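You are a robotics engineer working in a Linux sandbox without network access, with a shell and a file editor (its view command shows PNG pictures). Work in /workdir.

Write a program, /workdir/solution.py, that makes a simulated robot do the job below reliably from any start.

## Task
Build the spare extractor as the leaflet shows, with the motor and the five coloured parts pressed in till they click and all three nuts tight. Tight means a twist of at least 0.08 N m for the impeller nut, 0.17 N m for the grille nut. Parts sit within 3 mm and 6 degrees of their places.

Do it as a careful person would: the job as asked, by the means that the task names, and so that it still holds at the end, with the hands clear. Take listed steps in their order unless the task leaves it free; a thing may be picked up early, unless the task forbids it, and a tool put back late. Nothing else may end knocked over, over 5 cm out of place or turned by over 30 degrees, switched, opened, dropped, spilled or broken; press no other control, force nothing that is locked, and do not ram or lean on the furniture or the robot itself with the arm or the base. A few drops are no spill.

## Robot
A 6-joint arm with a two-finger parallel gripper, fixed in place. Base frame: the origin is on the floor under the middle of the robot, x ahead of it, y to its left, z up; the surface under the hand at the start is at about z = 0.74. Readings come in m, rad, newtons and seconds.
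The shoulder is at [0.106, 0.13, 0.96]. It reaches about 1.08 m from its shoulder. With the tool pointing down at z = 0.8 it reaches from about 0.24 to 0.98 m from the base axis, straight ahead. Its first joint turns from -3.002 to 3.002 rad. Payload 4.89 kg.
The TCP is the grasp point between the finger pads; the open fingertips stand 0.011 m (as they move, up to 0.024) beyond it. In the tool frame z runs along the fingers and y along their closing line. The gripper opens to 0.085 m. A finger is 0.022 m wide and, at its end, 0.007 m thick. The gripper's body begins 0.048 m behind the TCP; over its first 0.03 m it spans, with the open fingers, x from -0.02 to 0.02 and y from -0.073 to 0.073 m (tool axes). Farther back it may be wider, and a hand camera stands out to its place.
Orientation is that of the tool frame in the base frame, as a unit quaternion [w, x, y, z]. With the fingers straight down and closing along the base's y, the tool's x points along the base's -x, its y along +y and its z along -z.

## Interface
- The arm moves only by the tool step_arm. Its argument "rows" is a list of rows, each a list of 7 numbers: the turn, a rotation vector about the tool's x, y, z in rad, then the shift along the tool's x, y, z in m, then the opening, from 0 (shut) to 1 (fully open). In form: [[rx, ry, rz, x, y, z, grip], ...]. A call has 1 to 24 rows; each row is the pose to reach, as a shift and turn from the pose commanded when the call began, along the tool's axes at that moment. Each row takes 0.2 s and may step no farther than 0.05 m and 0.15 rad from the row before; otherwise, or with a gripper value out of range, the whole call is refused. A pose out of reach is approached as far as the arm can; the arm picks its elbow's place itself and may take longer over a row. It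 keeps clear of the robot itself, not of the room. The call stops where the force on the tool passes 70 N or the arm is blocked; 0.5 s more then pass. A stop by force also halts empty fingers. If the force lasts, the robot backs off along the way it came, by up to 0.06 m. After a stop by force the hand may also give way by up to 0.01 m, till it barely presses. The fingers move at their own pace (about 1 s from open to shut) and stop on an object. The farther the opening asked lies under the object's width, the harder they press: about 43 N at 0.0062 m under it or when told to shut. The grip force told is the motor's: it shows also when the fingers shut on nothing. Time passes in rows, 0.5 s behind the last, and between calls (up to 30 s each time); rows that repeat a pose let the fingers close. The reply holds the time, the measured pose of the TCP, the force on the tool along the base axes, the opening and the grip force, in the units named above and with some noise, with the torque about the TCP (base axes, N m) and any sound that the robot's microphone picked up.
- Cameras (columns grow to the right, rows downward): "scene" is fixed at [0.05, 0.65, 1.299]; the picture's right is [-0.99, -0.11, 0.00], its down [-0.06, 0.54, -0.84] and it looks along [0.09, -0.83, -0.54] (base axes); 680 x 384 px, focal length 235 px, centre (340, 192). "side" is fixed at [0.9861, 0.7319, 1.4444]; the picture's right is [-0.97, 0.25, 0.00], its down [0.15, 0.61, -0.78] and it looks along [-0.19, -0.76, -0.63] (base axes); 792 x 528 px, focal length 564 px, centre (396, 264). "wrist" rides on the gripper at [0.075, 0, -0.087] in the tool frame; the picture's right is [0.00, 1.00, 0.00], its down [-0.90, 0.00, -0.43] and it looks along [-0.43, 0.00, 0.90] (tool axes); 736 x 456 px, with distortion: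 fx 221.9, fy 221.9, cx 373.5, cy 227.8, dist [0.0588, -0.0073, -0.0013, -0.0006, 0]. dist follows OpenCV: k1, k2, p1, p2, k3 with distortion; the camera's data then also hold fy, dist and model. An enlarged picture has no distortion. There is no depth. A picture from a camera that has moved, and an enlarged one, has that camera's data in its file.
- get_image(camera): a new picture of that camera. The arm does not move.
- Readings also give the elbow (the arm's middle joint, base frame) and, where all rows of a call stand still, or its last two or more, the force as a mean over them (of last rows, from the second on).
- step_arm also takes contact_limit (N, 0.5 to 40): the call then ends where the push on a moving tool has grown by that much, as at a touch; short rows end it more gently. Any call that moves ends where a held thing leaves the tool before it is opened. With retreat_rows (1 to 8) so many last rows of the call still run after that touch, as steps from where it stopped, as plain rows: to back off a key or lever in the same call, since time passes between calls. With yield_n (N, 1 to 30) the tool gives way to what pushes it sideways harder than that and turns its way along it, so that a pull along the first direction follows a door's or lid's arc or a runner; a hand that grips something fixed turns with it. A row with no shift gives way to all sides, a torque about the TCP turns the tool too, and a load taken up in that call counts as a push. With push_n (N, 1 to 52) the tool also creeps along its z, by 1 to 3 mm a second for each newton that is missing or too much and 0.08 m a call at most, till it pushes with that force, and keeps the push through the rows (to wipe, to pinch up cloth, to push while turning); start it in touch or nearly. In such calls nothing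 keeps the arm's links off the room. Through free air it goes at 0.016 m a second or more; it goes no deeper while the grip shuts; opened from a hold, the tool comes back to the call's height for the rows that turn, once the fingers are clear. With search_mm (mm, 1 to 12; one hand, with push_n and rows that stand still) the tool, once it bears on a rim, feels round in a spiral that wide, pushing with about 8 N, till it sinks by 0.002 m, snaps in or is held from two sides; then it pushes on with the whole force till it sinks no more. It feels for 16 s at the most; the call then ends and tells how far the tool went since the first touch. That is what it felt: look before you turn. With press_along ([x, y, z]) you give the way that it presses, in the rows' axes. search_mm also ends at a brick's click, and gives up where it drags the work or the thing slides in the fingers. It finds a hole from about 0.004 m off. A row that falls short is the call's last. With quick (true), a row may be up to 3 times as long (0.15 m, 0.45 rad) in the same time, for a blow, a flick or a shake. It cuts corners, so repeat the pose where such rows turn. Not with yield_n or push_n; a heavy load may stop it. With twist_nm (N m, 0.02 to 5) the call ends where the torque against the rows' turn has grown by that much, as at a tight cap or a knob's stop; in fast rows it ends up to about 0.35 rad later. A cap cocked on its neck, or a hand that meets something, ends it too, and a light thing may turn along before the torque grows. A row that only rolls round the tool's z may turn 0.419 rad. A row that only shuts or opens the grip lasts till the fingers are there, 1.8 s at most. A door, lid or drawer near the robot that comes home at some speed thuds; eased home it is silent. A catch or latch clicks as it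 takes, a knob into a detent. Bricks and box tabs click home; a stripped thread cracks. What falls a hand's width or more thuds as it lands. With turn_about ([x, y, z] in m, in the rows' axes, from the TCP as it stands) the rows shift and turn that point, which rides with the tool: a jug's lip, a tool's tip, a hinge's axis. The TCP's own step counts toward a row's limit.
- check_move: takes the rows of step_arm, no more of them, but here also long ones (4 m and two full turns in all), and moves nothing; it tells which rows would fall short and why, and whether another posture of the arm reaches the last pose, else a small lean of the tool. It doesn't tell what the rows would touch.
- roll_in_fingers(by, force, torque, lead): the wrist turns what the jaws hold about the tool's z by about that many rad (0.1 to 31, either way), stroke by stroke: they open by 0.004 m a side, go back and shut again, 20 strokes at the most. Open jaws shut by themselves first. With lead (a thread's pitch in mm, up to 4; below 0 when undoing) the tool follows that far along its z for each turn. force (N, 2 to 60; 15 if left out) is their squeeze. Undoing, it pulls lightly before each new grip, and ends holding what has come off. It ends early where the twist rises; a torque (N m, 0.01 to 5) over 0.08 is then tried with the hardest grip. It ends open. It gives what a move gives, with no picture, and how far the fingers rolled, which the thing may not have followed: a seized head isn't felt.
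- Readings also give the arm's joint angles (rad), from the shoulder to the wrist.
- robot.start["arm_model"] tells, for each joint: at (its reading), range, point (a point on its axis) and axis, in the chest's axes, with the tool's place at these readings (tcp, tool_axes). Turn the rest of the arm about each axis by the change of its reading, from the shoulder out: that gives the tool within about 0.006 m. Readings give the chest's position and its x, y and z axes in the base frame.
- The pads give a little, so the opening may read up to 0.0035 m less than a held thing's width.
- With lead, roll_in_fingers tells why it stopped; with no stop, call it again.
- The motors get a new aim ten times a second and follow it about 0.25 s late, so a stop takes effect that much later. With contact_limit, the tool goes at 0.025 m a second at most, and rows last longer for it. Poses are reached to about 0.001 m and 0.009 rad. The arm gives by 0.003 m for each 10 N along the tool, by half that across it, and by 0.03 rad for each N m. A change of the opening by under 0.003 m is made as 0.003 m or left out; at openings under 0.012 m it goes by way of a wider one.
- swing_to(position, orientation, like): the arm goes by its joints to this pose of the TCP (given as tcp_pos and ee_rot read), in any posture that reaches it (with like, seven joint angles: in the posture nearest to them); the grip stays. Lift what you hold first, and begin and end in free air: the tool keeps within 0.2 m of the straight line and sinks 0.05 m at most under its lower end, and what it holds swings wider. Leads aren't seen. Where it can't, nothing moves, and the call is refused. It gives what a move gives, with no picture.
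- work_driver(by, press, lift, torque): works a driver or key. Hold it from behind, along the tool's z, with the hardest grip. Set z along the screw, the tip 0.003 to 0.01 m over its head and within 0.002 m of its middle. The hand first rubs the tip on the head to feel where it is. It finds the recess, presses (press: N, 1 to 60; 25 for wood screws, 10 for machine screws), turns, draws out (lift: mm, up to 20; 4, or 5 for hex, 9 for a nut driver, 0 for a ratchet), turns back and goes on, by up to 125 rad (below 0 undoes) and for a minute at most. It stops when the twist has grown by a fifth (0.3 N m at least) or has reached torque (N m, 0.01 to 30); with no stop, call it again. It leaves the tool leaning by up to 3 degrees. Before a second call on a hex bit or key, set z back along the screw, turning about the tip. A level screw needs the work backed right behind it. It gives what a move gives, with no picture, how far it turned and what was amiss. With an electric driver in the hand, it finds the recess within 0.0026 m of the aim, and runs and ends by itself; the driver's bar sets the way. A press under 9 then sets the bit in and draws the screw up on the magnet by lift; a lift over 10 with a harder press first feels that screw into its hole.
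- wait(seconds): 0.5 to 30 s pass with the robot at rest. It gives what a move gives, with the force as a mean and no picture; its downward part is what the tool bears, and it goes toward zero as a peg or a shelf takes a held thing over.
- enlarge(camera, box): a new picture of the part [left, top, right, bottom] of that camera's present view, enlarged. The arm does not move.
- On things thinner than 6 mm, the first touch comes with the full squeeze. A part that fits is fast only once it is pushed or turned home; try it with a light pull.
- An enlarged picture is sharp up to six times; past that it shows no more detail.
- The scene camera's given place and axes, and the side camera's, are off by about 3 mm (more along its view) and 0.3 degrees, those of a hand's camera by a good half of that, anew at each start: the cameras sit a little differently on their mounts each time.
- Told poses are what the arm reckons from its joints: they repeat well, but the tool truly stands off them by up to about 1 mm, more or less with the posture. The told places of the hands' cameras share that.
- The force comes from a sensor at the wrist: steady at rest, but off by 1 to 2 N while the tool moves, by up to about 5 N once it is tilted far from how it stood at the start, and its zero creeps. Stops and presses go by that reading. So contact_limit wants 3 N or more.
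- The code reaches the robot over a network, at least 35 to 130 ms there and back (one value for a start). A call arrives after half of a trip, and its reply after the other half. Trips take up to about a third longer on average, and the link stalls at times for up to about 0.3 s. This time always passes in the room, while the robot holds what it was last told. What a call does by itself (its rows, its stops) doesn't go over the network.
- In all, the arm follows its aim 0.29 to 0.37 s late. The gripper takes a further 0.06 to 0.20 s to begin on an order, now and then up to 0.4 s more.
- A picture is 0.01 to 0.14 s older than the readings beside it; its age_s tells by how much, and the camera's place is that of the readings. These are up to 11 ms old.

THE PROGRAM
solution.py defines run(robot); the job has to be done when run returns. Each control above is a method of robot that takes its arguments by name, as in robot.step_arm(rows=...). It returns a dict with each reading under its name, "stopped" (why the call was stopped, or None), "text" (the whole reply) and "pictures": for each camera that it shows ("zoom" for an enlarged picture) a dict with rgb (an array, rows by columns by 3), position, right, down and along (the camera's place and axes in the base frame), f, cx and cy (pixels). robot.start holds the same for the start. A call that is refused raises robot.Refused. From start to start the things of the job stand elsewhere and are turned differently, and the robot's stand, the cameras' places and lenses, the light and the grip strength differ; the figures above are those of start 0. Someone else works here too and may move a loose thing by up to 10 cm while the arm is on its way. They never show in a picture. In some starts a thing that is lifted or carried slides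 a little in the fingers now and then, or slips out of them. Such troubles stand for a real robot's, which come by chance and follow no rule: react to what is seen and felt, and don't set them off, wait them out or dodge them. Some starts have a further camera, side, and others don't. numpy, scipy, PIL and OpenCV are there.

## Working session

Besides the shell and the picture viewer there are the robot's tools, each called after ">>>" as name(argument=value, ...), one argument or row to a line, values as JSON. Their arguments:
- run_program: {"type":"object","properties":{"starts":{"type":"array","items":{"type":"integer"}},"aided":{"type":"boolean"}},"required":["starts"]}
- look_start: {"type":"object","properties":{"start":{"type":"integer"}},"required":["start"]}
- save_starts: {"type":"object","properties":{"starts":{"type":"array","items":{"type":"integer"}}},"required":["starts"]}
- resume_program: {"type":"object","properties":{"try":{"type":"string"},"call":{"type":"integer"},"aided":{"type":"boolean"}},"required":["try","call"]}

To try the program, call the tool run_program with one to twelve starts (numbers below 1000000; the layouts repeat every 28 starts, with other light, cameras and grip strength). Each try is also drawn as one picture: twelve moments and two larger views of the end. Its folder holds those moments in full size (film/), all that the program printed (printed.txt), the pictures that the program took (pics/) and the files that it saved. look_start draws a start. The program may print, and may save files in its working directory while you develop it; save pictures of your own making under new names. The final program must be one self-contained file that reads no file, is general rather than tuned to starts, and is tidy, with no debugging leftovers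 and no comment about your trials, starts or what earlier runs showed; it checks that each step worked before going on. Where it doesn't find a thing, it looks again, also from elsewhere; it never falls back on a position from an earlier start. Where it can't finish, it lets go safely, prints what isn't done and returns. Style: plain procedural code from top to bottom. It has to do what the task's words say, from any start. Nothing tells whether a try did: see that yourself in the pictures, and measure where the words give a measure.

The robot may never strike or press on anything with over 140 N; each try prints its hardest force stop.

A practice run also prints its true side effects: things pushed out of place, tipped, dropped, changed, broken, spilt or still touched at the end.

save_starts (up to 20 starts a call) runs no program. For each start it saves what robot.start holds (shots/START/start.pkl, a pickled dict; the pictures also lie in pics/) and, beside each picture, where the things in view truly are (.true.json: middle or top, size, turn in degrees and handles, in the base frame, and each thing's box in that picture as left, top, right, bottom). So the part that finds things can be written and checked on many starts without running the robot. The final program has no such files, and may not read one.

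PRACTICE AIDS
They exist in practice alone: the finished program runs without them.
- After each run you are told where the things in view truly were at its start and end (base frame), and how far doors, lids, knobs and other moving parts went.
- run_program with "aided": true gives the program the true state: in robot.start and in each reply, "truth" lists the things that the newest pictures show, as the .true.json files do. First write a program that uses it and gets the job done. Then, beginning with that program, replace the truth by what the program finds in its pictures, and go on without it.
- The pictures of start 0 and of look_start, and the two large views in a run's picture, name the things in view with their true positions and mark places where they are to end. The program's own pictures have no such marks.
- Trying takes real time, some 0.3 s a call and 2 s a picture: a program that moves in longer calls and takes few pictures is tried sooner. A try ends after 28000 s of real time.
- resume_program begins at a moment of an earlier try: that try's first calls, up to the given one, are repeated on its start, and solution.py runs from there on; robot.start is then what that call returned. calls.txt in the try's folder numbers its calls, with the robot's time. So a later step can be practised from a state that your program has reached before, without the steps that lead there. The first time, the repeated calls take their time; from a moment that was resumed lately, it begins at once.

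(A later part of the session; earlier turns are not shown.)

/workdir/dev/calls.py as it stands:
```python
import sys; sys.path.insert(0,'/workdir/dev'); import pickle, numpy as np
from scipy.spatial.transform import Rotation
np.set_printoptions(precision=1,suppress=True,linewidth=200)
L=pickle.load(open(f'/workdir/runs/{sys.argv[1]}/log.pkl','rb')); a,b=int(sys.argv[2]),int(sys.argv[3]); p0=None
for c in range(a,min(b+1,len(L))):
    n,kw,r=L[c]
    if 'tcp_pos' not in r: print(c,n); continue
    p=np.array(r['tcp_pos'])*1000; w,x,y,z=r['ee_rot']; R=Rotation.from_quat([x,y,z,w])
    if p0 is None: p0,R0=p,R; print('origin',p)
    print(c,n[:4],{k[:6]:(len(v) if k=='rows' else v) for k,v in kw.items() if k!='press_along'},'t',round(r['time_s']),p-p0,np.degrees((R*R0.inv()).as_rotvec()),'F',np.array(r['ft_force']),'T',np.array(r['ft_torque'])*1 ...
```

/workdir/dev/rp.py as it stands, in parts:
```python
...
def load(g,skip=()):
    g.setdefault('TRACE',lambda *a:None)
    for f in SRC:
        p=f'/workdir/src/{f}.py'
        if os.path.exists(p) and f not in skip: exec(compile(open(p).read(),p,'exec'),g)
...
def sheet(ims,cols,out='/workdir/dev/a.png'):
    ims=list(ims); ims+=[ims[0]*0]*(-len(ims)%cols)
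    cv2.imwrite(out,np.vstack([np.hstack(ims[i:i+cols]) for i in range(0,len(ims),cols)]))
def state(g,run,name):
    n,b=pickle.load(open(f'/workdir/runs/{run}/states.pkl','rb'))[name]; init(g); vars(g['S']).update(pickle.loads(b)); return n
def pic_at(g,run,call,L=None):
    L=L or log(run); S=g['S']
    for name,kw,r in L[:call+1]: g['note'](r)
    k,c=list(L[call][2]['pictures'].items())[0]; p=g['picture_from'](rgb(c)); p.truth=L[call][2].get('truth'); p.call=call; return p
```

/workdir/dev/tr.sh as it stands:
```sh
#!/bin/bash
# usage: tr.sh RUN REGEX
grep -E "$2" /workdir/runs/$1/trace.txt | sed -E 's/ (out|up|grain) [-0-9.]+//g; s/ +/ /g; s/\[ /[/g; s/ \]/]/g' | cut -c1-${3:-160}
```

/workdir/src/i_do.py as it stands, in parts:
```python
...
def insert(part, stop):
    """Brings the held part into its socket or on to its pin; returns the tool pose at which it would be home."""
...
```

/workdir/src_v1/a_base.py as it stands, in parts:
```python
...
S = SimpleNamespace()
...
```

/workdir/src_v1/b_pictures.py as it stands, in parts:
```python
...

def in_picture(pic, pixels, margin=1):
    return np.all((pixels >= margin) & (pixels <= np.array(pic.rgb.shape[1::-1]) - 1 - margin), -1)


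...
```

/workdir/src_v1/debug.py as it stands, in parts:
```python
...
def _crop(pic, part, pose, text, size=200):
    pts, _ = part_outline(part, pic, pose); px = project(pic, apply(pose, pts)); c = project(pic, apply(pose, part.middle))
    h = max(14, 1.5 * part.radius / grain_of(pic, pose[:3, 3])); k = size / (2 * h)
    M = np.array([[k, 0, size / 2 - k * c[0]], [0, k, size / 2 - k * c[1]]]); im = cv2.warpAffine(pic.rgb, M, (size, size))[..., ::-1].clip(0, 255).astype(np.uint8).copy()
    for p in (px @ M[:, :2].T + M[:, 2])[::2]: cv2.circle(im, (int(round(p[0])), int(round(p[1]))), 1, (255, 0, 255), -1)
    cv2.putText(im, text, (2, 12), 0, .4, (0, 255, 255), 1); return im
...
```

>>> run_program(
  starts=[0,1,2,3,4,6],
  aided=true,
)

```text
start 0: the program ran to its end; ended at 786 s after 470 calls; force stops 0; side effects: none; picture: runs/024_start0/film.png
truly, at the start (base frame, m): inlet ring middle [0.569, -0.433, 0.754], turned -34.0 degrees; fan impeller middle [0.784, -0.367, 0.752], turned -121.0 degrees; fan grille middle [1.033, 0.13, 0.766], turned -173.0 degrees; timer module middle [0.548, -0.267, 0.751], turned 18.0 degrees; humidity sensor middle [0.456, -0.256, 0.749], turned 76.0 degrees; terminal block middle [0.424, -0.371, 0.748], turned 82.0 degrees; motor capacitor middle [0.75, -0.022, 0.75], turned -153.0 degrees; pilot lamp middle [0.813, 0.07, 0.747], turned 94.0 degrees; fan motor middle [0.694, -0.224, 0.76], turned 50.0 degrees; impeller nut middle [0.558, -0.182, 0.746], turned -45.0 degrees; grille nut middle [0.658, -0.101, 0.747], turned -101.0 degrees; grille nut middle [0.907, 0.002, 0.747], turned -106.0 degrees
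truly, at the end (base frame, m): inlet ring middle [0.569, -0.433, 0.754], turned -34.0 degrees; fan impeller middle [0.784, -0.367, 0.752], turned -121.0 degrees; fan grille middle [1.033, 0.13, 0.766], turned -173.0 degrees; timer module middle [0.832, -0.031, 0.813], turned 45.0 degrees; humidity sensor middle [0.737, -0.126, 0.812], turned 45.0 degrees; terminal block middle [0.931, -0.133, 0.812], turned 45.0 degrees; motor capacitor middle [0.834, -0.223, 0.813], turned 116.0 degrees; pilot lamp middle [0.781, -0.074, 0.813], turned -149.0 degrees; fan motor middle [0.834, -0.127, 0.801], turned 114.0 degrees; impeller nut middle [0.558, -0.182, 0.746], turned -45.0 degrees; grille nut middle [0.658, -0.101, 0.747], turned -101.0 degrees; grille nut middle [0.907, 0.002, 0.747], turned -106.0 degrees; extractor fan leaflet middle [1.13, -0.252, 0.873], turned -134.0 degrees
no clear way was found
no clear way was found
no clear way was found
no clear way was found
no clear way was found
no clear way was found
the motor could not be built in
Not done: motor, inlet ring, impeller, impeller nut, grille, first grille nut, second grille nut
calls 471 pictures 106 robot time 786.1 cpu 29

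start 1: the program ran to its end; ended at 3218 s after 1384 calls; force stops 1, the hardest at 70 N; side effects: none; picture: runs/024_start1/film.png
truly, at the start (base frame, m): inlet ring middle [0.64, -0.532, 0.754], turned 37.0 degrees; fan impeller middle [0.731, -0.411, 0.752], turned 42.0 degrees; fan grille middle [1.09, -0.027, 0.766], turned -45.0 degrees; timer module middle [0.466, -0.38, 0.751], turned -150.0 degrees; humidity sensor middle [0.503, -0.437, 0.749], turned -73.0 degrees; terminal block middle [0.511, -0.334, 0.748], turned 109.0 degrees; motor capacitor middle [0.725, -0.103, 0.75], turned 150.0 degrees; pilot lamp middle [0.845, -0.036, 0.747], turned -156.0 degrees; fan motor middle [0.668, -0.286, 0.76], turned 53.0 degrees; impeller nut middle [0.401, -0.35, 0.746], turned 60.0 degrees; grille nut middle [0.995, 0.121, 0.747], turned -25.0 degrees; grille nut middle [0.595, -0.168, 0.747], turned -35.0 degrees
truly, at the end (base frame, m): inlet ring middle [0.799, -0.234, 0.813], turned 69.0 degrees; fan impeller middle [0.8, -0.232, 0.819], turned 50.0 degrees; fan grille middle [0.799, -0.232, 0.825], turned 46.0 degrees; timer module middle [0.796, -0.137, 0.812], turned -135.0 degrees; humidity sensor middle [0.702, -0.232, 0.813], turned 45.0 degrees; terminal block middle [0.895, -0.239, 0.812], turned 45.0 degrees; motor capacitor middle [0.798, -0.329, 0.813], turned 78.0 degrees; pilot lamp middle [0.746, -0.18, 0.813], turned 107.0 degrees; fan motor middle [0.799, -0.234, 0.8], turned 105.0 degrees; impeller nut middle [0.799, -0.234, 0.838], turned 90.0 degrees; grille nut middle [0.745, -0.287, 0.839], turned 20.0 degrees; grille nut middle [0.853, -0.18, 0.839], turned -38.0 degrees; extractor fan leaflet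 middle [1.012, -0.455, 0.873], turned -130.0 degrees
the grille did not go in
the grille did not go in
the grille did not go in
the grille did not go in
The extractor is built.
calls 1385 pictures 214 robot time 3217.7 cpu 47

start 2: the program ran to its end; ended at 839 s after 498 calls; force stops 2, the hardest at 70 N; side effects: none; picture: runs/024_start2/film.png
truly, at the start (base frame, m): inlet ring middle [0.478, -0.535, 0.754], turned -140.0 degrees; fan impeller middle [0.669, -0.35, 0.752], turned 80.0 degrees; fan grille middle [1.029, -0.021, 0.766], turned -63.0 degrees; timer module middle [0.639, -0.173, 0.751], turned -109.0 degrees; humidity sensor middle [0.541, -0.437, 0.749], turned 132.0 degrees; terminal block middle [0.58, -0.285, 0.748], turned 88.0 degrees; motor capacitor middle [0.73, -0.112, 0.75], turned -94.0 degrees; pilot lamp middle [0.868, 0.078, 0.747], turned -138.0 degrees; fan motor middle [0.578, -0.132, 0.76], turned 124.0 degrees; impeller nut middle [0.864, -0.105, 0.746], turned -65.0 degrees; grille nut middle [0.659, -0.08, 0.747], turned -14.0 degrees; grille nut middle [0.747, -0.037, 0.747], turned -97.0 degrees
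truly, at the end (base frame, m): inlet ring middle [0.478, -0.535, 0.754], turned -140.0 degrees; fan impeller middle [0.669, -0.35, 0.752], turned 80.0 degrees; fan grille middle [1.029, -0.021, 0.766], turned -63.0 degrees; timer module middle [0.796, -0.137, 0.813], turned -135.0 degrees; humidity sensor middle [0.702, -0.232, 0.812], turned -135.0 degrees; terminal block middle [0.895, -0.239, 0.812], turned -135.0 degrees; motor capacitor middle [0.799, -0.33, 0.813], turned 101.0 degrees; pilot lamp middle [0.746, -0.18, 0.813], turned -141.0 degrees; fan motor middle [0.799, -0.233, 0.801], turned 105.0 degrees; impeller nut middle [0.864, -0.105, 0.746], turned -65.0 degrees; grille nut middle [0.659, -0.08, 0.747], turned -14.0 degrees; grille nut middle [0.747, -0.037, 0.747], turned -97.0 degrees; extractor fan leaflet middle [0.895, -0.468, 0.873], turned -130.0 degrees
the arm was stopped: stopped in row 6: the held thing left the tool; the commanded pose is now the measured one
no clear way was found
no clear way was found
no clear way was found
no clear way was found
no clear way was found
no clear way was found
the motor could not be built in
Not done: motor, inlet ring, impeller, impeller nut, grille, first grille nut, second grille nut
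calls 499 pictures 113 robot time 839.4 cpu 30

start 3: the program ran to its end; ended at 1702 s after 755 calls; force stops 1, the hardest at 83 N; side effects: none; picture: runs/024_start3/film.png
truly, at the start (base frame, m): inlet ring middle [0.455, -0.469, 0.754], turned 95.0 degrees; fan impeller middle [0.526, -0.311, 0.752], turned 42.0 degrees; fan grille middle [1.002, 0.02, 0.766], turned -120.0 degrees; timer module middle [0.692, -0.539, 0.751], turned -35.0 degrees; humidity sensor middle [0.788, -0.343, 0.749], turned -106.0 degrees; terminal block middle [0.358, -0.374, 0.748], turned -36.0 degrees; motor capacitor middle [0.752, 0.082, 0.75], turned 61.0 degrees; pilot lamp middle [0.737, -0.066, 0.747], turned 72.0 degrees; fan motor middle [0.607, -0.129, 0.76], turned 96.0 degrees; impeller nut middle [0.489, -0.234, 0.746], turned -113.0 degrees; grille nut middle [0.848, -0.165, 0.747], turned -16.0 degrees; grille nut middle [0.839, -0.061, 0.747], turned 75.0 degrees
truly, at the end (base frame, m): inlet ring middle [0.729, -0.234, 0.813], turned 137.0 degrees; fan impeller middle [0.729, -0.232, 0.819], turned 61.0 degrees; fan grille middle [0.728, -0.233, 0.825], turned -135.0 degrees; timer module middle [0.726, -0.137, 0.813], turned 45.0 degrees; humidity sensor middle [0.631, -0.232, 0.813], turned -135.0 degrees; terminal block middle [0.825, -0.239, 0.813], turned 45.0 degrees; motor capacitor middle [0.728, -0.329, 0.812], turned 108.0 degrees; pilot lamp middle [0.675, -0.18, 0.813], turned 102.0 degrees; fan motor middle [0.728, -0.233, 0.8], turned 124.0 degrees; impeller nut middle [0.728, -0.233, 0.838], turned -107.0 degrees; grille nut middle [0.675, -0.287, 0.839], turned -121.0 degrees; grille nut middle [0.782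, -0.18, 0.839], turned 76.0 degrees; extractor fan leaflet middle [1.003, -0.401, 0.873], turned -118.0 degrees
The extractor is built.
calls 756 pictures 154 robot time 1701.6 cpu 35

start 4: the program ran to its end; ended at 164 s after 100 calls; force stops 0; side effects: none; picture: runs/024_start4/film.png
truly, at the start (base frame, m): inlet ring middle [0.686, -0.673, 0.754], turned -27.0 degrees; fan impeller middle [0.754, -0.399, 0.752], turned 113.0 degrees; fan grille middle [1.063, -0.076, 0.766], turned -133.0 degrees; timer module middle [0.647, -0.185, 0.751], turned 89.0 degrees; humidity sensor middle [0.612, -0.398, 0.749], turned 108.0 degrees; terminal block middle [0.55, -0.456, 0.748], turned -37.0 degrees; motor capacitor middle [0.865, 0.043, 0.75], turned 116.0 degrees; pilot lamp middle [1.019, 0.09, 0.747], turned 103.0 degrees; fan motor middle [0.552, -0.322, 0.76], turned 125.0 degrees; impeller nut middle [0.53, -0.575, 0.746], turned -78.0 degrees; grille nut middle [0.723, -0.175, 0.747], turned 144.0 degrees; grille nut middle [0.974, 0.058, 0.747], turned 147.0 degrees
truly, at the end (base frame, m): inlet ring middle [0.686, -0.673, 0.754], turned -27.0 degrees; fan impeller middle [0.754, -0.399, 0.752], turned 113.0 degrees; fan grille middle [1.063, -0.076, 0.766], turned -133.0 degrees; timer module middle [0.647, -0.185, 0.751], turned 89.0 degrees; humidity sensor middle [0.612, -0.398, 0.749], turned 108.0 degrees; terminal block middle [0.499, -0.461, 0.748], turned -98.0 degrees; motor capacitor middle [0.865, 0.043, 0.75], turned 116.0 degrees; pilot lamp middle [1.019, 0.09, 0.747], turned 103.0 degrees; fan motor middle [0.552, -0.322, 0.76], turned 125.0 degrees; impeller nut middle [0.53, -0.575, 0.746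], turned -78.0 degrees; grille nut middle [0.723, -0.175, 0.747], turned 144.0 degrees; grille nut middle [0.974, 0.058, 0.747], turned 147.0 degrees
no clear way was found
no clear way was found
no clear way was found
no clear way was found
no clear way was found
no clear way was found
the terminal block could not be built in
Not done: terminal block, humidity sensor, timer, pilot lamp, capacitor, motor, inlet ring, impeller, impeller nut, grille, first grille nut, second grille nut
calls 101 pictures 47 robot time 163.6 cpu 20

start 6: the program ran to its end; ended at 379 s after 220 calls; force stops 0; side effects: none; picture: runs/024_start6/film.png
truly, at the start (base frame, m): inlet ring middle [0.608, -0.525, 0.754], turned -36.0 degrees; fan impeller middle [0.642, -0.336, 0.752], turned -142.0 degrees; fan grille middle [1.074, 0.067, 0.766], turned 98.0 degrees; timer module middle [0.556, -0.266, 0.751], turned 86.0 degrees; humidity sensor middle [0.822, 0.095, 0.749], turned 123.0 degrees; terminal block middle [0.724, -0.421, 0.748], turned 27.0 degrees; motor capacitor middle [0.849, 0.007, 0.75], turned 113.0 degrees; pilot lamp middle [0.887, 0.167, 0.747], turned -119.0 degrees; fan motor middle [0.742, -0.264, 0.76], turned -95.0 degrees; impeller nut middle [0.686, -0.194, 0.746], turned 114.0 degrees; grille nut middle [0.732, -0.066, 0.747], turned -12.0 degrees; grille nut middle [0.79, -0.052, 0.747], turned 78.0 degrees
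truly, at the end (base frame, m): inlet ring middle [0.608, -0.525, 0.754], turned -36.0 degrees; fan impeller middle [0.642, -0.336, 0.752], turned -142.0 degrees; fan grille middle [1.074, 0.067, 0.766], turned 98.0 degrees; timer module middle [0.556, -0.266, 0.751], turned 86.0 degrees; humidity sensor middle [0.822, 0.095, 0.749], turned 123.0 degrees; terminal block middle [0.48, -0.399, 0.748], turned 27.0 degrees; motor capacitor middle [0.849, 0.007, 0.75], turned 113.0 degrees; pilot lamp middle [0.887, 0.167, 0.747], turned -119.0 degrees; fan motor middle [0.742, -0.264, 0.76], turned -95.0 degrees; impeller nut middle [0.686, -0.194, 0.746], turned 114.0 degrees; grille nut middle [0.732, -0.066, 0.747], turned -12.0 degrees; grille nut middle [0.79, -0.052, 0.747], turned 78.0 degrees
no clear way was found
no clear way was found
no clear way was found
no clear way was found
no clear way was found
no clear way was found
the terminal block could not be built in
Not done: terminal block, humidity sensor, timer, pilot lamp, capacitor, motor, inlet ring, impeller, impeller nut, grille, first grille nut, second grille nut
calls 221 pictures 65 robot time 379.4 cpu 19
```

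```bash
cd /workdir; for s in 0 2 4 6; do echo == $s; dev/tr.sh 024_start$s '.' 150 | grep -v 'no clear way' | tail -12; done
```

```text
== 0
434 loose motor q 0.34 sup 0.62 like 0.81 seen 0.80 err [-0. -1.75 0.18] [1.41 0.22 -0.69] [0. -0.77 -0.23] 216
439 setdown motor 0.20
444 identify motor q 0.53 sup 0.59 like 1.00 seen 1.00 err [0.44 -0.73 0.68] 0.30
444 move motor 0.00 -1.00 40 54 (0, 0, -39) [0. 0. 32.] [0. 0. 32.]
449 hover motor q 0.54 sup 0.69 like 0.80 seen 1.00 err [0.08 -0.74 0.6] [0.36 0.01 0.]
455 grip motor 39.60 40 [-0.5 0. 0.4]
458 firm motor q 0.54 sup 0.72 like 0.98 seen 1.00 err [-0.01 -0.05 0.7] [-0.26 0.08 -0.15] [-0.1 0.43 -0.09] 270
458 loose motor q 0.76 sup 0.78 like 0.98 seen 1.00 err [0.49 -0.25 -0.3] [0.27 0.09 -1.15] [-0.12 0.32 -0.02] 218
461 seat motor sup 0.81 share 0.48 [0.12 0.23 0.06]
462 firm motor q 0.74 sup 0.76 like 0.98 seen 1.00 err [-0.21 -0.32 0.41] [0.28 0.18 -0.1] [-0.02 -0.07 -0.23] 238
462 loose motor q 0.75 sup 0.77 like 0.98 seen 1.00 err [0.01 -0.43 -0.01] [0.53 0.2 -0.52] [-0.02 -0.13 -0.06] 233
467 insert motor 0 0 1.22 1.22 [-0.56 -0.2] [-0.7 -0.2 -1.]
== 2
473 move motor 0.00 -1.00 40 54 (0, 0, -39) [0. 0. 32.] [0. 0. 32.]
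478 hover motor q 0.52 sup 0.66 like 0.83 seen 1.00 err [0.23 -0.17 -0.31] [-0.15 -0.21 -0.]
483 grip motor 39.60 40 [0.3 0.1 0.6]
486 firm motor q 0.72 sup 0.73 like 0.99 seen 1.00 err [0.47 -0.1 -0.99] [0.75 0.07 -0.03] [-0. 0.19 -0.08] 254
486 loose motor q 0.73 sup 0.74 like 0.99 seen 1.00 err [0.6 -0.19 -1.25] [0.9 0.09 -0.3] [-0.02 0.19 -0.01] 251
489 seat motor sup 0.78 share 0.47 [0.18 0.06 0.01]
490 firm motor q 0.72 sup 0.73 like 0.99 seen 1.00 err [0.6 -0.48 -0.82] [-0.15 -0.25 -0.04] [-0.07 0.07 0.27] 252
490 loose motor q 0.73 sup 0.74 like 0.99 seen 1.00 err [0.74 -0.5 -1.1] [-0.01 -0.3 -0.32] [-0.05 0.05 0.08] 248
495 STOPPED stopped in row 6: it sank and bears again, or is held from two sides; the commanded pose is now the measured one
495 push 8 [0.73 0.02 13.58] [-0.8 0.6 1.3] stopped in row 6: it sank and bears again, or is held from two sides; the commanded pose is now the measur
495 feel motor 1.39 [-0.02 0.04] [0.08 -0.03 0.25] [-0.8 0.6 1.3]
495 insert motor 0 0 24.89 1.39 [-0.02 0.04] [-0.8 0.6 1.3]
== 4
84 identify terminal block q 0.99 sup 0.99 like 1.00 seen 1.00 err [-0.6 -0.56 -0.42] 0.45
84 move terminal block 1.40 -0.71 40.00 54.00 None [-15.63 16.85 51.07] [-15.59 16.88 51.07]
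87 identify terminal block q 0.98 sup 0.98 like 1.00 seen 1.00 err [-0.6 -0.64 -0.42] 0.45
87 move terminal block 1.40 -0.71 40.00 54.00 None [-15.63 16.85 51.07] [-15.59 16.88 51.07]
90 identify terminal block q 0.99 sup 0.99 like 1.00 seen 1.00 err [-0.54 -0.54 -0.42] 0.45
90 move terminal block 1.40 -0.71 40.00 54.00 None [-15.63 16.85 51.07] [-15.59 16.88 51.07]
93 identify terminal block q 0.99 sup 0.99 like 1.00 seen 1.00 err [-0.66 -0.6 -0.42] 0.45
93 move terminal block 1.40 -0.71 40.00 54.00 None [-15.63 16.85 51.07] [-15.59 16.88 51.07]
96 identify terminal block q 0.99 sup 0.99 like 1.00 seen 1.00 err [-0.49 -0.68 -0.42] 0.45
96 move terminal block 1.40 -0.71 40.00 54.00 None [-15.63 16.85 51.07] [-15.59 16.88 51.07]
99 identify terminal block q 0.99 sup 0.99 like 1.00 seen 1.00 err [-0.59 -0.63 -0.42] 0.45
99 move terminal block 1.40 -0.71 40.00 54.00 None [-15.63 16.85 51.07] [-15.59 16.88 51.07]
== 6
187 hover terminal block q 0.69 sup 0.69 like 1.00 seen 1.00 err [-0.15 1.15 0.13] [0.02 -0.53 -0.]
191 grip terminal block 40.00 40.00 [0.1 0.7 -0.8]
194 firm terminal block q 0.84 sup 0.85 like 0.99 seen 1.00 err [0.08 0.74 -0.53] [0.05 0.14 -0.01] [-0. -0.24 -0.06] 71
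194 loose terminal block q 0.96 sup 0.97 like 0.99 seen 1.00 err [0.41 -0.06 1.19] [-0.55 0.21 1.82] [0. 5.32 -0.13] 20
197 setdown terminal block -0.45
202 identify terminal block q 0.98 sup 0.98 like 1.00 seen 1.00 err [-0.34 0.98 -0.12] 0.45
202 move terminal block 1.40 -0.71 40.00 54.00 None [0. 0. 32.] [0. 0. 32.]
204 hover terminal block q 0.69 sup 0.69 like 1.00 seen 1.00 err [-0.43 1.36 0.11] [0.09 -0.38 -0.]
208 grip terminal block 40.00 40.00 [0.3 0.6 -0.5]
211 firm terminal block q 0.80 sup 0.81 like 0.99 seen 1.00 err [-0.45 1.33 -0.92] [0.43 -0.03 0.08] [-0.02 0.18 0.18] 85
211 loose terminal block q 0.96 sup 0.97 like 0.99 seen 1.00 err [0.01 0.48 1.28] [-0.44 -0.05 2.31] [-0.02 5.25 0.18] 22
217 setdown terminal block -0.34
```

```bash
cd /workdir && dev/tr.sh 024_start6 'move|TROU|setd|loose' 150 | head -32; echo;  dev/tr.sh 024_start4 'move|TROU|setd|loose|ident.*term' 150 | head -12; python dev/calls.py 024_start2 494 499 80; python dev/calls.py 024_start0 466 471 80
```

```text
72 move terminal block 1.40 -1.00 40.00 54.00 None [0. 0. 32.] [0. 0. 32.]
86 loose terminal block q 0.93 sup 0.93 like 1.00 seen 1.00 err [0.18 0.57 -0.03] [-1.18 0.06 0.72] [0.03 -2.57 -0.37] 53
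92 setdown terminal block 0.17
97 move terminal block 1.40 -0.71 40.00 54.00 None [0. 0. 32.] [0. 0. 32.]
104 TROUBLE no clear way was found
106 loose terminal block q 0.96 sup 0.98 like 0.99 seen 1.00 err [-0.6 0.46 1.69] [-0.44 0.3 1.6] [-0.01 5.99 -0.04] 18
109 setdown terminal block -0.26
114 move terminal block 1.40 -0.71 40.00 54.00 None [0. 0. 32.] [0. 0. 32.]
124 TROUBLE no clear way was found
126 loose terminal block q 0.96 sup 0.98 like 0.99 seen 1.00 err [0.22 0.18 1.73] [-0.75 0.36 1.8] [-0.02 5.16 0.02] 18
132 setdown terminal block -0.32
137 move terminal block 1.40 -0.71 40.00 54.00 None [0. 0. 32.] [0. 0. 32.]
147 TROUBLE no clear way was found
149 loose terminal block q 0.96 sup 0.98 like 0.99 seen 1.00 err [0.39 0.1 1.66] [-0.57 0.11 1.54] [-0. 5.23 -0.06] 19
155 setdown terminal block -0.12
160 move terminal block 1.40 -0.71 40.00 54.00 None [0. 0. 32.] [0. 0. 32.]
172 TROUBLE no clear way was found
174 loose terminal block q 0.96 sup 0.97 like 0.99 seen 1.00 err [-0.42 -0.21 1.07] [-0.68 0.46 1.4] [0. 6.02 -0.2] 18
177 setdown terminal block 0.24
182 move terminal block 1.40 -0.71 40.00 54.00 None [0. 0. 32.] [0. 0. 32.]
192 TROUBLE no clear way was found
194 loose terminal block q 0.96 sup 0.97 like 0.99 seen 1.00 err [0.41 -0.06 1.19] [-0.55 0.21 1.82] [0. 5.32 -0.13] 20
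197 setdown terminal block -0.45
202 move terminal block 1.40 -0.71 40.00 54.00 None [0. 0. 32.] [0. 0. 32.]
209 TROUBLE no clear way was found
211 loose terminal block q 0.96 sup 0.97 like 0.99 seen 1.00 err [0.01 0.48 1.28] [-0.44 -0.05 2.31] [-0.02 5.25 0.18] 22
217 setdown terminal block -0.34

38 identify terminal block q 0.94 sup 0.94 like 1.00 seen 1.00 err [-0.68 -0.11 -0.42] 0.45
59 identify terminal block q 0.99 sup 0.99 like 1.00 seen 1.00 err [-0.94 -0.46 -0.42] 0.45
59 move terminal block 1.40 -1.00 27 41 None [0. 0. 32.] [0. 0. 32.]
73 loose terminal block q 0.94 sup 0.94 like 1.00 seen 1.00 err [-0.62 -0.08 -0.47] [-0. 0.17 -0.08] [0.01 -0.8 -0.14] 35
79 setdown terminal block 0.05
84 identify terminal block q 0.99 sup 0.99 like 1.00 seen 1.00 err [-0.6 -0.56 -0.42] 0.45
84 move terminal block 1.40 -0.71 40.00 54.00 None [-15.63 16.85 51.07] [-15.59 16.88 51.07]
84 TROUBLE no clear way was found
87 identify terminal block q 0.98 sup 0.98 like 1.00 seen 1.00 err [-0.6 -0.64 -0.42] 0.45
87 move terminal block 1.40 -0.71 40.00 54.00 None [-15.63 16.85 51.07] [-15.59 16.88 51.07]
87 TROUBLE no clear way was found
90 identify terminal block q 0.99 sup 0.99 like 1.00 seen 1.00 err [-0.54 -0.54 -0.42] 0.45
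origin [ 800.3 -232.6  836.4]
494 step {'rows': 24, 'contac': 4} t 829 [0. 0. 0.] [0. 0. 0.] F [-0.7  0.  -1.3] T [ -1. -10.  -2.] w 39.6  the force on the tool changed by as much as was asked; the com
495 step {'rows': 6, 'push_n': 8, 'search': 4} t 833 [ -0.6  -0.4 -23.5] [-0.  -0.1  0. ] F [-0.8  0.6  1.3] T [-7. -9. -2.] w 39.6  it sank and bears again, or is held from two sides; the comman
496 step {'rows': 1} t 834 [ -0.6  -0.4 -23.6] [-0.  -0.1  0. ] F [-0.9  0.6  0.7] T [ -7. -10.  -2.] w 48.4 
497 step {'rows': 5} t 836 [-0.8  0.   8.9] [-0.  -0.1  0. ] F [-0.1  0.2  0. ] T [-1. -3. -1.] w 48.4 
498 step {'rows': 8} t 839 [ -0.8   0.  203. ] [-0.  -0.1  0. ] F [-0.7 -0.6  0.5] T [12. -9. -2.] w 48.4 
origin [ 834.8 -126.9  816.3]
466 step {'rows': 24, 'contac': 4} t 778 [0. 0. 0.] [0. 0. 0.] F [-0.2 -0.3 -1.6] T [ 0. -3.  0.] w 39.6 
467 step {'rows': 9, 'contac': 4} t 780 [-0.8 -0.1 -4.7] [0. 0. 0.] F [-0.7 -0.2 -1. ] T [ -1. -12.   1.] w 39.6  the force on the tool changed by as much as was asked; the com
468 step {'rows': 1} t 781 [-0.9 -0.1 -4.5] [ 0.  -0.4  0. ] F [-0.6 -0.8  0.5] T [ 8. -8.  0.] w 48.0 
469 step {'rows': 5} t 783 [-0.6  0.6 27.2] [-0.1  0.1 -0. ] F [-0.2 -0.6 -0.1] T [ 6. -2. -2.] w 48.0 
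470 step {'rows': 8} t 786 [ -1.3   0.6 222.6] [-0.1  0.1 -0. ] F [ 0.  -0.3 -0.3] T [ 1.  1. -1.] w 48.0 
```

```bash
cd /workdir && dev/tr.sh 024_start1 '(move|TROU|setd|insert|feel|firm|loose|seat).*grille' 150 | head -40; dev/tr.sh 024_start1 'STOPPED' 150 | grep -v "sank\|twist" | head; dev/tr.sh 024_start3 'STOPPED' 150 | grep -v "sank\|twist" | head
```

```text
624 move grille 0.00 -0.85 48 62 None [0. 0. 32.] [0. 0. 32.]
639 firm grille q 0.81 sup 0.84 like 0.96 seen 0.69 err [-1.59 1.13 0.89] [-0.83 0.49 0.04] [-0.29 -0.02 -0.49] 110
639 loose grille q 0.90 sup 0.94 like 0.96 seen 0.69 err [-1.94 1.15 0.9] [-0.94 0.82 -0.01] [-0.19 0.21 -0.37] 71
645 setdown grille -0.50
650 move grille 0.00 -1.00 48 62 (0, 0, 0) [0. 0. 32.] [0. 0. 32.]
662 firm grille q 0.68 sup 0.77 like 0.89 seen 0.72 err [-1.21 -0.31 -0.47] [0.02 0.29 0.44] [-0.23 0.6 -0.41] 123
662 loose grille q 0.80 sup 0.89 like 0.89 seen 0.73 err [-1.4 -0.36 -0.14] [-0.03 0.48 0.78] [-0.17 0.3 -0.28] 70
665 firm grille q 0.78 sup 0.88 like 0.89 seen 0.73 err [-1.4 -0.11 -0.46] [0.39 0.02 -0.09] [-0.02 -0.18 0.07] 79
665 loose grille q 0.78 sup 0.88 like 0.89 seen 0.72 err [-1.46 -0.16 -0.48] [0.4 0.09 -0.11] [0.03 -0.26 0.09] 74
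675 feel grille 3.55 [0.27 0.76] [-0.03 -0.12 -0.02] [0. -0.3 0.]
675 insert grille 0 0 4.35 3.55 [0.27 0.76] [0. -0.3 0.]
677 firm grille q 0.76 sup 0.86 like 0.88 seen 0.72 err [-1.28 -0.02 0.49] [-0.88 -0.19 -0.44] [0.29 -1.09 0.22] 91
677 loose grille q 0.77 sup 0.87 like 0.88 seen 0.72 err [-1.22 0.03 0.33] [-0.9 -0.26 -0.6] [0.27 -1.31 0.25] 82
687 feel grille 3.49 [-0.61 1.47] [0.22 -0.14 -0.98] [-0.1 -3.4 0.6]
691 insert grille 0 0 4.09 3.49 [-0.51 1.07] [1. -2.2 0.4]
693 firm grille q 0.56 sup 0.64 like 0.87 seen 0.71 err [-0.77 -0.13 0.54] [-1.11 -0.33 -0.68] [-0.44 -1.06 1.17] 175
693 loose grille q 0.76 sup 0.86 like 0.88 seen 0.71 err [-1.13 -0.35 -0.07] [-1.08 0.1 -1.28] [-0.41 -1.58 1.27] 101
700 feel grille 3.64 [0.03 -0.93] [-0. -0.16 0.09] [-0.2 -0.4 1.]
706 feel grille 3.74 [0.03 -0.83] [0.33 -0.47 -1.25] [-0.5 -0.6 2.1]
706 insert grille 1.20 0 14.84 3.74 [0.03 -0.83] [-0.5 -0.6 2.1]
708 firm grille q 0.53 sup 0.60 like 0.87 seen 0.72 err [-1.14 0.69 0.48] [0.55 -0.05 -0.25] [-0.6 -0.08 0.63] 183
708 loose grille q 0.69 sup 0.78 like 0.88 seen 0.71 err [-1.45 0.51 0.23] [0.56 0.31 -0.51] [-0.49 -1.15 1.08] 128
714 feel grille 3.91 [-2.37 -0.35] [0.37 0.31 -0.09] [0.2 -0.6 1.3]
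719 feel grille 3.71 [-2.67 0.55] [0.06 0.22 -0.34] [-0.2 -0.7 1.4]
719 insert grille -1.20 0 17.81 3.71 [-2.67 0.55] [-0.2 -0.7 1.4]
721 firm grille q 0.71 sup 0.80 like 0.88 seen 0.72 err [-0.89 -0. -0.19] [0.38 -0.02 -0.25] [0.06 -0.59 0.11] 112
721 loose grille q 0.73 sup 0.82 like 0.88 seen 0.71 err [-0.91 -0.07 -0.28] [0.42 0.04 -0.33] [0.13 -0.87 0.21] 107
726 feel grille 4.27 [-1.1 -1.14] [0.34 0.49 -0.34] [-0.2 -0.6 0.4]
733 feel grille 4.17 [-2.9 -0.24] [0.14 0.07 1.09] [3.2 -3. 0.8]
737 insert grille 0 1.20 18.37 4.17 [-2.6 -0.44] [4.2 -3.7 0.2]
739 firm grille q 0.76 sup 0.84 like 0.90 seen 0.71 err [-1.22 -0.28 -0.11] [-0.75 0.47 -0.16] [0.49 -0.79 -1.28] 98
739 loose grille q 0.77 sup 0.86 like 0.90 seen 0.71 err [-1.12 -0.25 -0.06] [-0.72 0.37 -0.1] [0.44 -0.93 -1.31] 92
748 feel grille 4.79 [1.32 0.78] [-0.15 0.11 -0.19] [-0.2 -1.1 1.7]
748 insert grille 0 -1.20 4.69 4.79 [1.32 0.78] [-0.2 -1.1 1.7]
750 firm grille q 0.77 sup 0.84 like 0.91 seen 0.71 err [-1.22 -0.12 -0.04] [-0.01 0.01 0.07] [0.09 -0.3 -0.04] 100
750 loose grille q 0.81 sup 0.89 like 0.91 seen 0.71 err [-1.22 -0.19 0.12] [0.04 0.05 0.23] [0.13 -0.5 -0.04] 75
757 feel grille 4.92 [0.34 -3.06] [0.27 0.38 0.02] [-0.4 -0.6 0.9]
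762 feel grille 4.22 [1.84 -2.76] [0.45 -0.26 0.82] [-0.2 -0.9 1.8]
762 insert grille 2.50 0 17.42 4.22 [1.84 -2.76] [-0.2 -0.9 1.8]
764 firm grille q 0.72 sup 0.79 like 0.91 seen 0.71 err [-1.24 -0.04 -0.44] [0.54 0.09 -0.16] [-0. -0.67 -0.16] 121
194 STOPPED stopped in row 3: the force on the tool passed its limit at 70 N (the readings are from after the stop); the commanded pose is now the mea
221 STOPPED stopped in row 2: the force on the tool passed its limit at 83 N (the readings are from after the stop); the commanded pose is now the mea
```

```bash
cd /workdir && dev/tr.sh 024_start1 '(move|TROU|setd|insert|top).*grille' 100 | tail -42; python dev/calls.py 024_start1 665 676 30 | cut -c1-170
```

```text
820 insert grille 0 0 4.72 3.12 [-0.58 0.51] [0.6 -0.6 1.]
832 insert grille 0 0 4.13 3.83 [-1.67 0.79] [0.1 -0.6 0.9]
848 insert grille 1.20 0 16.93 4.33 [-0.57 -1.27] [0.6 -0.6 0.6]
862 insert grille -1.20 0 4.63 4.43 [-2.62 0.11] [0.4 -1.1 1.]
882 insert grille 0 1.20 16.92 4.12 [-1.55 0.36] [0.4 -3.1 0.8]
893 insert grille 0 -1.20 4.68 4.58 [1.02 0.86] [0.1 -1.2 0.8]
909 insert grille 2.50 0 17.80 4.80 [0.32 -2.3] [1.7 -2.5 0.5]
925 insert grille -2.50 0 17.24 4.34 [0.47 0.39] [-0.6 0.2 0.3]
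926 TROUBLE the grille did not go in
934 setdown grille 0.28
939 move grille 0.00 -1.00 48 62 (0, 0, 0) [0. 0. 32.] [0. 0. 32.]
967 insert grille 0 0 4.67 3.07 [0.55 -0.26] [0.7 -1.3 0.5]
974 insert grille 0 0 4.71 4.61 [0.2 0.75] [0. -1. 1.3]
987 insert grille 1.20 0 4.82 4.82 [-0.97 -1.75] [0.3 -1. 0.2]
998 insert grille -1.20 0 4.83 4.43 [-0.67 1.] [0.8 -2.7 0.3]
1012 insert grille 0 1.20 17.00 4.50 [-0.51 -0.75] [0.3 -0.5 0.2]
1030 insert grille 0 -1.20 4.98 4.88 [1.05 1.38] [1.4 -2.2 0.3]
1050 insert grille 2.50 0 16.59 4.69 [0.78 -2.64] [0.4 0.1 -0.2]
1066 insert grille -2.50 0 17.52 4.52 [-3.03 1.49] [1.4 -0.6 0.9]
1067 TROUBLE the grille did not go in
1075 setdown grille 0.33
1080 move grille 0.00 -1.00 48 62 (0, 0, 0) [0. 0. 32.] [0. 0. 32.]
1102 insert grille 0 0 4.55 4.05 [0.54 -0.] [0.4 -0.2 0.1]
1118 insert grille 0 0 4.86 2.86 [-0.33 1.2] [0.8 -0.4 0.3]
1132 insert grille 1.20 0 4.58 4.28 [0.53 -0.07] [1.5 -2.9 0.5]
1144 insert grille -1.20 0 5.04 5.24 [-0.96 0.85] [0.3 -0.7 0.5]
1164 insert grille 0 1.20 16.75 4.85 [-0.42 -1.16] [-0.8 2.1 -0.2]
1180 insert grille 0 -1.20 4.80 4.70 [-0.21 -0.04] [1.8 -3.1 -0.2]
1197 insert grille 2.50 0 16.84 4.44 [-0.42 -2.49] [0.2 -0.1 0.5]
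1222 insert grille -2.50 0 17.57 4.07 [-2.51 0.02] [2.4 2.3 1.]
1223 TROUBLE the grille did not go in
1233 setdown grille 1.29
1238 move grille 0.00 -1.00 48 62 (0, 0, 0) [0. 0. 32.] [0. 0. 32.]
1269 insert grille 0 0 4.72 -1.58 [-2.51 4.01] [-0.3 -1. 3.]
1274 move first grille nut 0.00 -1.00 24 38 (-76.0, 0, 33) [0. 0. 32.] [0. 0. 32.]
1295 insert first grille nut 0 0 5.67 5.67 [-0.14 0.21] [0.1 1.8 0.8]
1314 top first grille nut 0.04
1320 move second grille nut 0.00 -0.97 24 38 None [0. 0. 32.] [0. 0. 32.]
1337 setdown second grille nut -0.67
1342 move second grille nut 0.00 -1.00 24 38 (76.0, 0, 33) [0. 0. 32.] [0. 0. 32.]
1361 insert second grille nut 0 0 5.21 5.21 [0.07 -0.29] [-0.2 0.1 0.4]
1383 top second grille nut -0.26
665 enlarge
origin [ 800.1 -233.2  877.7]
666 step {'rows': 3} t 1222 [0. 0. 0.] [0. 0. 0.] F [-0.2 -1.1 -1.6] T [15. -1.  4.] w 47.6 
667 step {'rows': 3} t 1223 [ 1.3 -0.1  0.1] [0. 0. 0.] F [ 0.1 -0.4 -1.1] T [4. 3. 3.] w 47.6 
668 step {'rows': 3} t 1224 [-0.2 -0.1 -0.3] [0. 0. 0.] F [-0.2 -0.4 -1.1] T [ 4. -1.  4.] w 47.6 
669 step {'rows': 24, 'contac': 4} t 1229 [  0.2  -0.2 -17.7] [-0.3  0.4  0.1] F [ 0.3 -0.4  0.3] T [1. 7. 5.] w 47.6 : the force o
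670 step {'rows': 6, 'push_n': 8, 'search': 4} t 1246 [  0.9   0.8 -18.4] [-0.2 -0.  -0.4] F [-5.5 -1.6  8.2] T [ 18. -32.   7.] w 47.6 
671 step {'rows': 3} t 1248 [  1.    0.7 -18.4] [ 0.1  0.1 -0. ] F [-3.8 -2.6  7.7] T [-23.  54.   0.] w 47.6 
672 step {'rows': 3} t 1249 [  1.    0.6 -18.4] [ 0.1  0.2 -0. ] F [-2.1 -3.4  1.5] T [-6. 12.  9.] w 47.6 
673 step {'rows': 3} t 1250 [  1.    0.7 -18.5] [ 0.1  0.2 -0. ] F [-4.1 -3.1  3.8] T [19. 10.  4.] w 47.6 
674 step {'rows': 3} t 1251 [  1.    0.6 -18.3] [ 0.2  0.1 -0. ] F [-0.3 -1.   0.8] T [5. 4. 5.] w 47.6 
675 step {'rows': 7, 'contac': 7} t 1253 [  1.    0.6 -18.5] [ 0.1  0.2 -0. ] F [ 0.  -0.3  0. ] T [ 0. -3.  4.] w 47.6  the force on
676 step {'rows': 6} t 1255 [ 0.9  0.8 -0.7] [ 0.1  0.2 -0. ] F [ 0.  -0.3 -1.3] T [4. 1. 3.] w 47.6 
```

```bash
cd /workdir && python - <<'E'
import sys; sys.path.insert(0,'dev'); import rp, cv2, numpy as np, pickle
np.set_printoptions(precision=2,suppress=True)
g={}; rp.load(g); S=g['S']
run='024_start1'; L=rp.log(run); rp.state(g,run,'grille1')
ims=[]
for c,(n,kw,r) in enumerate(L[:600]):
    if not r.get('pictures') or 'zoom' not in r['pictures']: continue
    pic=rp.pic_at(g,run,c,L)
    for sx in (-76,76):
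        p=g['apply'](S.housing,[sx,0,32]); px=g['project'](pic,p); gr=g['grain_of'](pic,p); d=g['unit'](pic.pose[:3,3]-p)
        if g['in_picture'](pic,px,40) and gr<0.6: ims.append((gr/np.sqrt(1-d[2]**2),c,px,gr,pic))
ims.sort(key=lambda v:v[0]); out=[]
for _,c,px,gr,pic in ims[:8]:
    h=22/gr; k=200/h; M=np.array([[k,0,200-k*px[0]],[0,k,200-k*px[1]]]); im=cv2.warpAffine(cv2.imread(list(L[c][2]['pictures'].values())[0]['file']),M,(400,400),flags=cv2.INTER_CUBIC); cv2.putText(im,str(c),(5,20),0,.6,(0,255,255),1); out.append(im)
rp.sheet(out,4)
E
```

```text
(no output)
```

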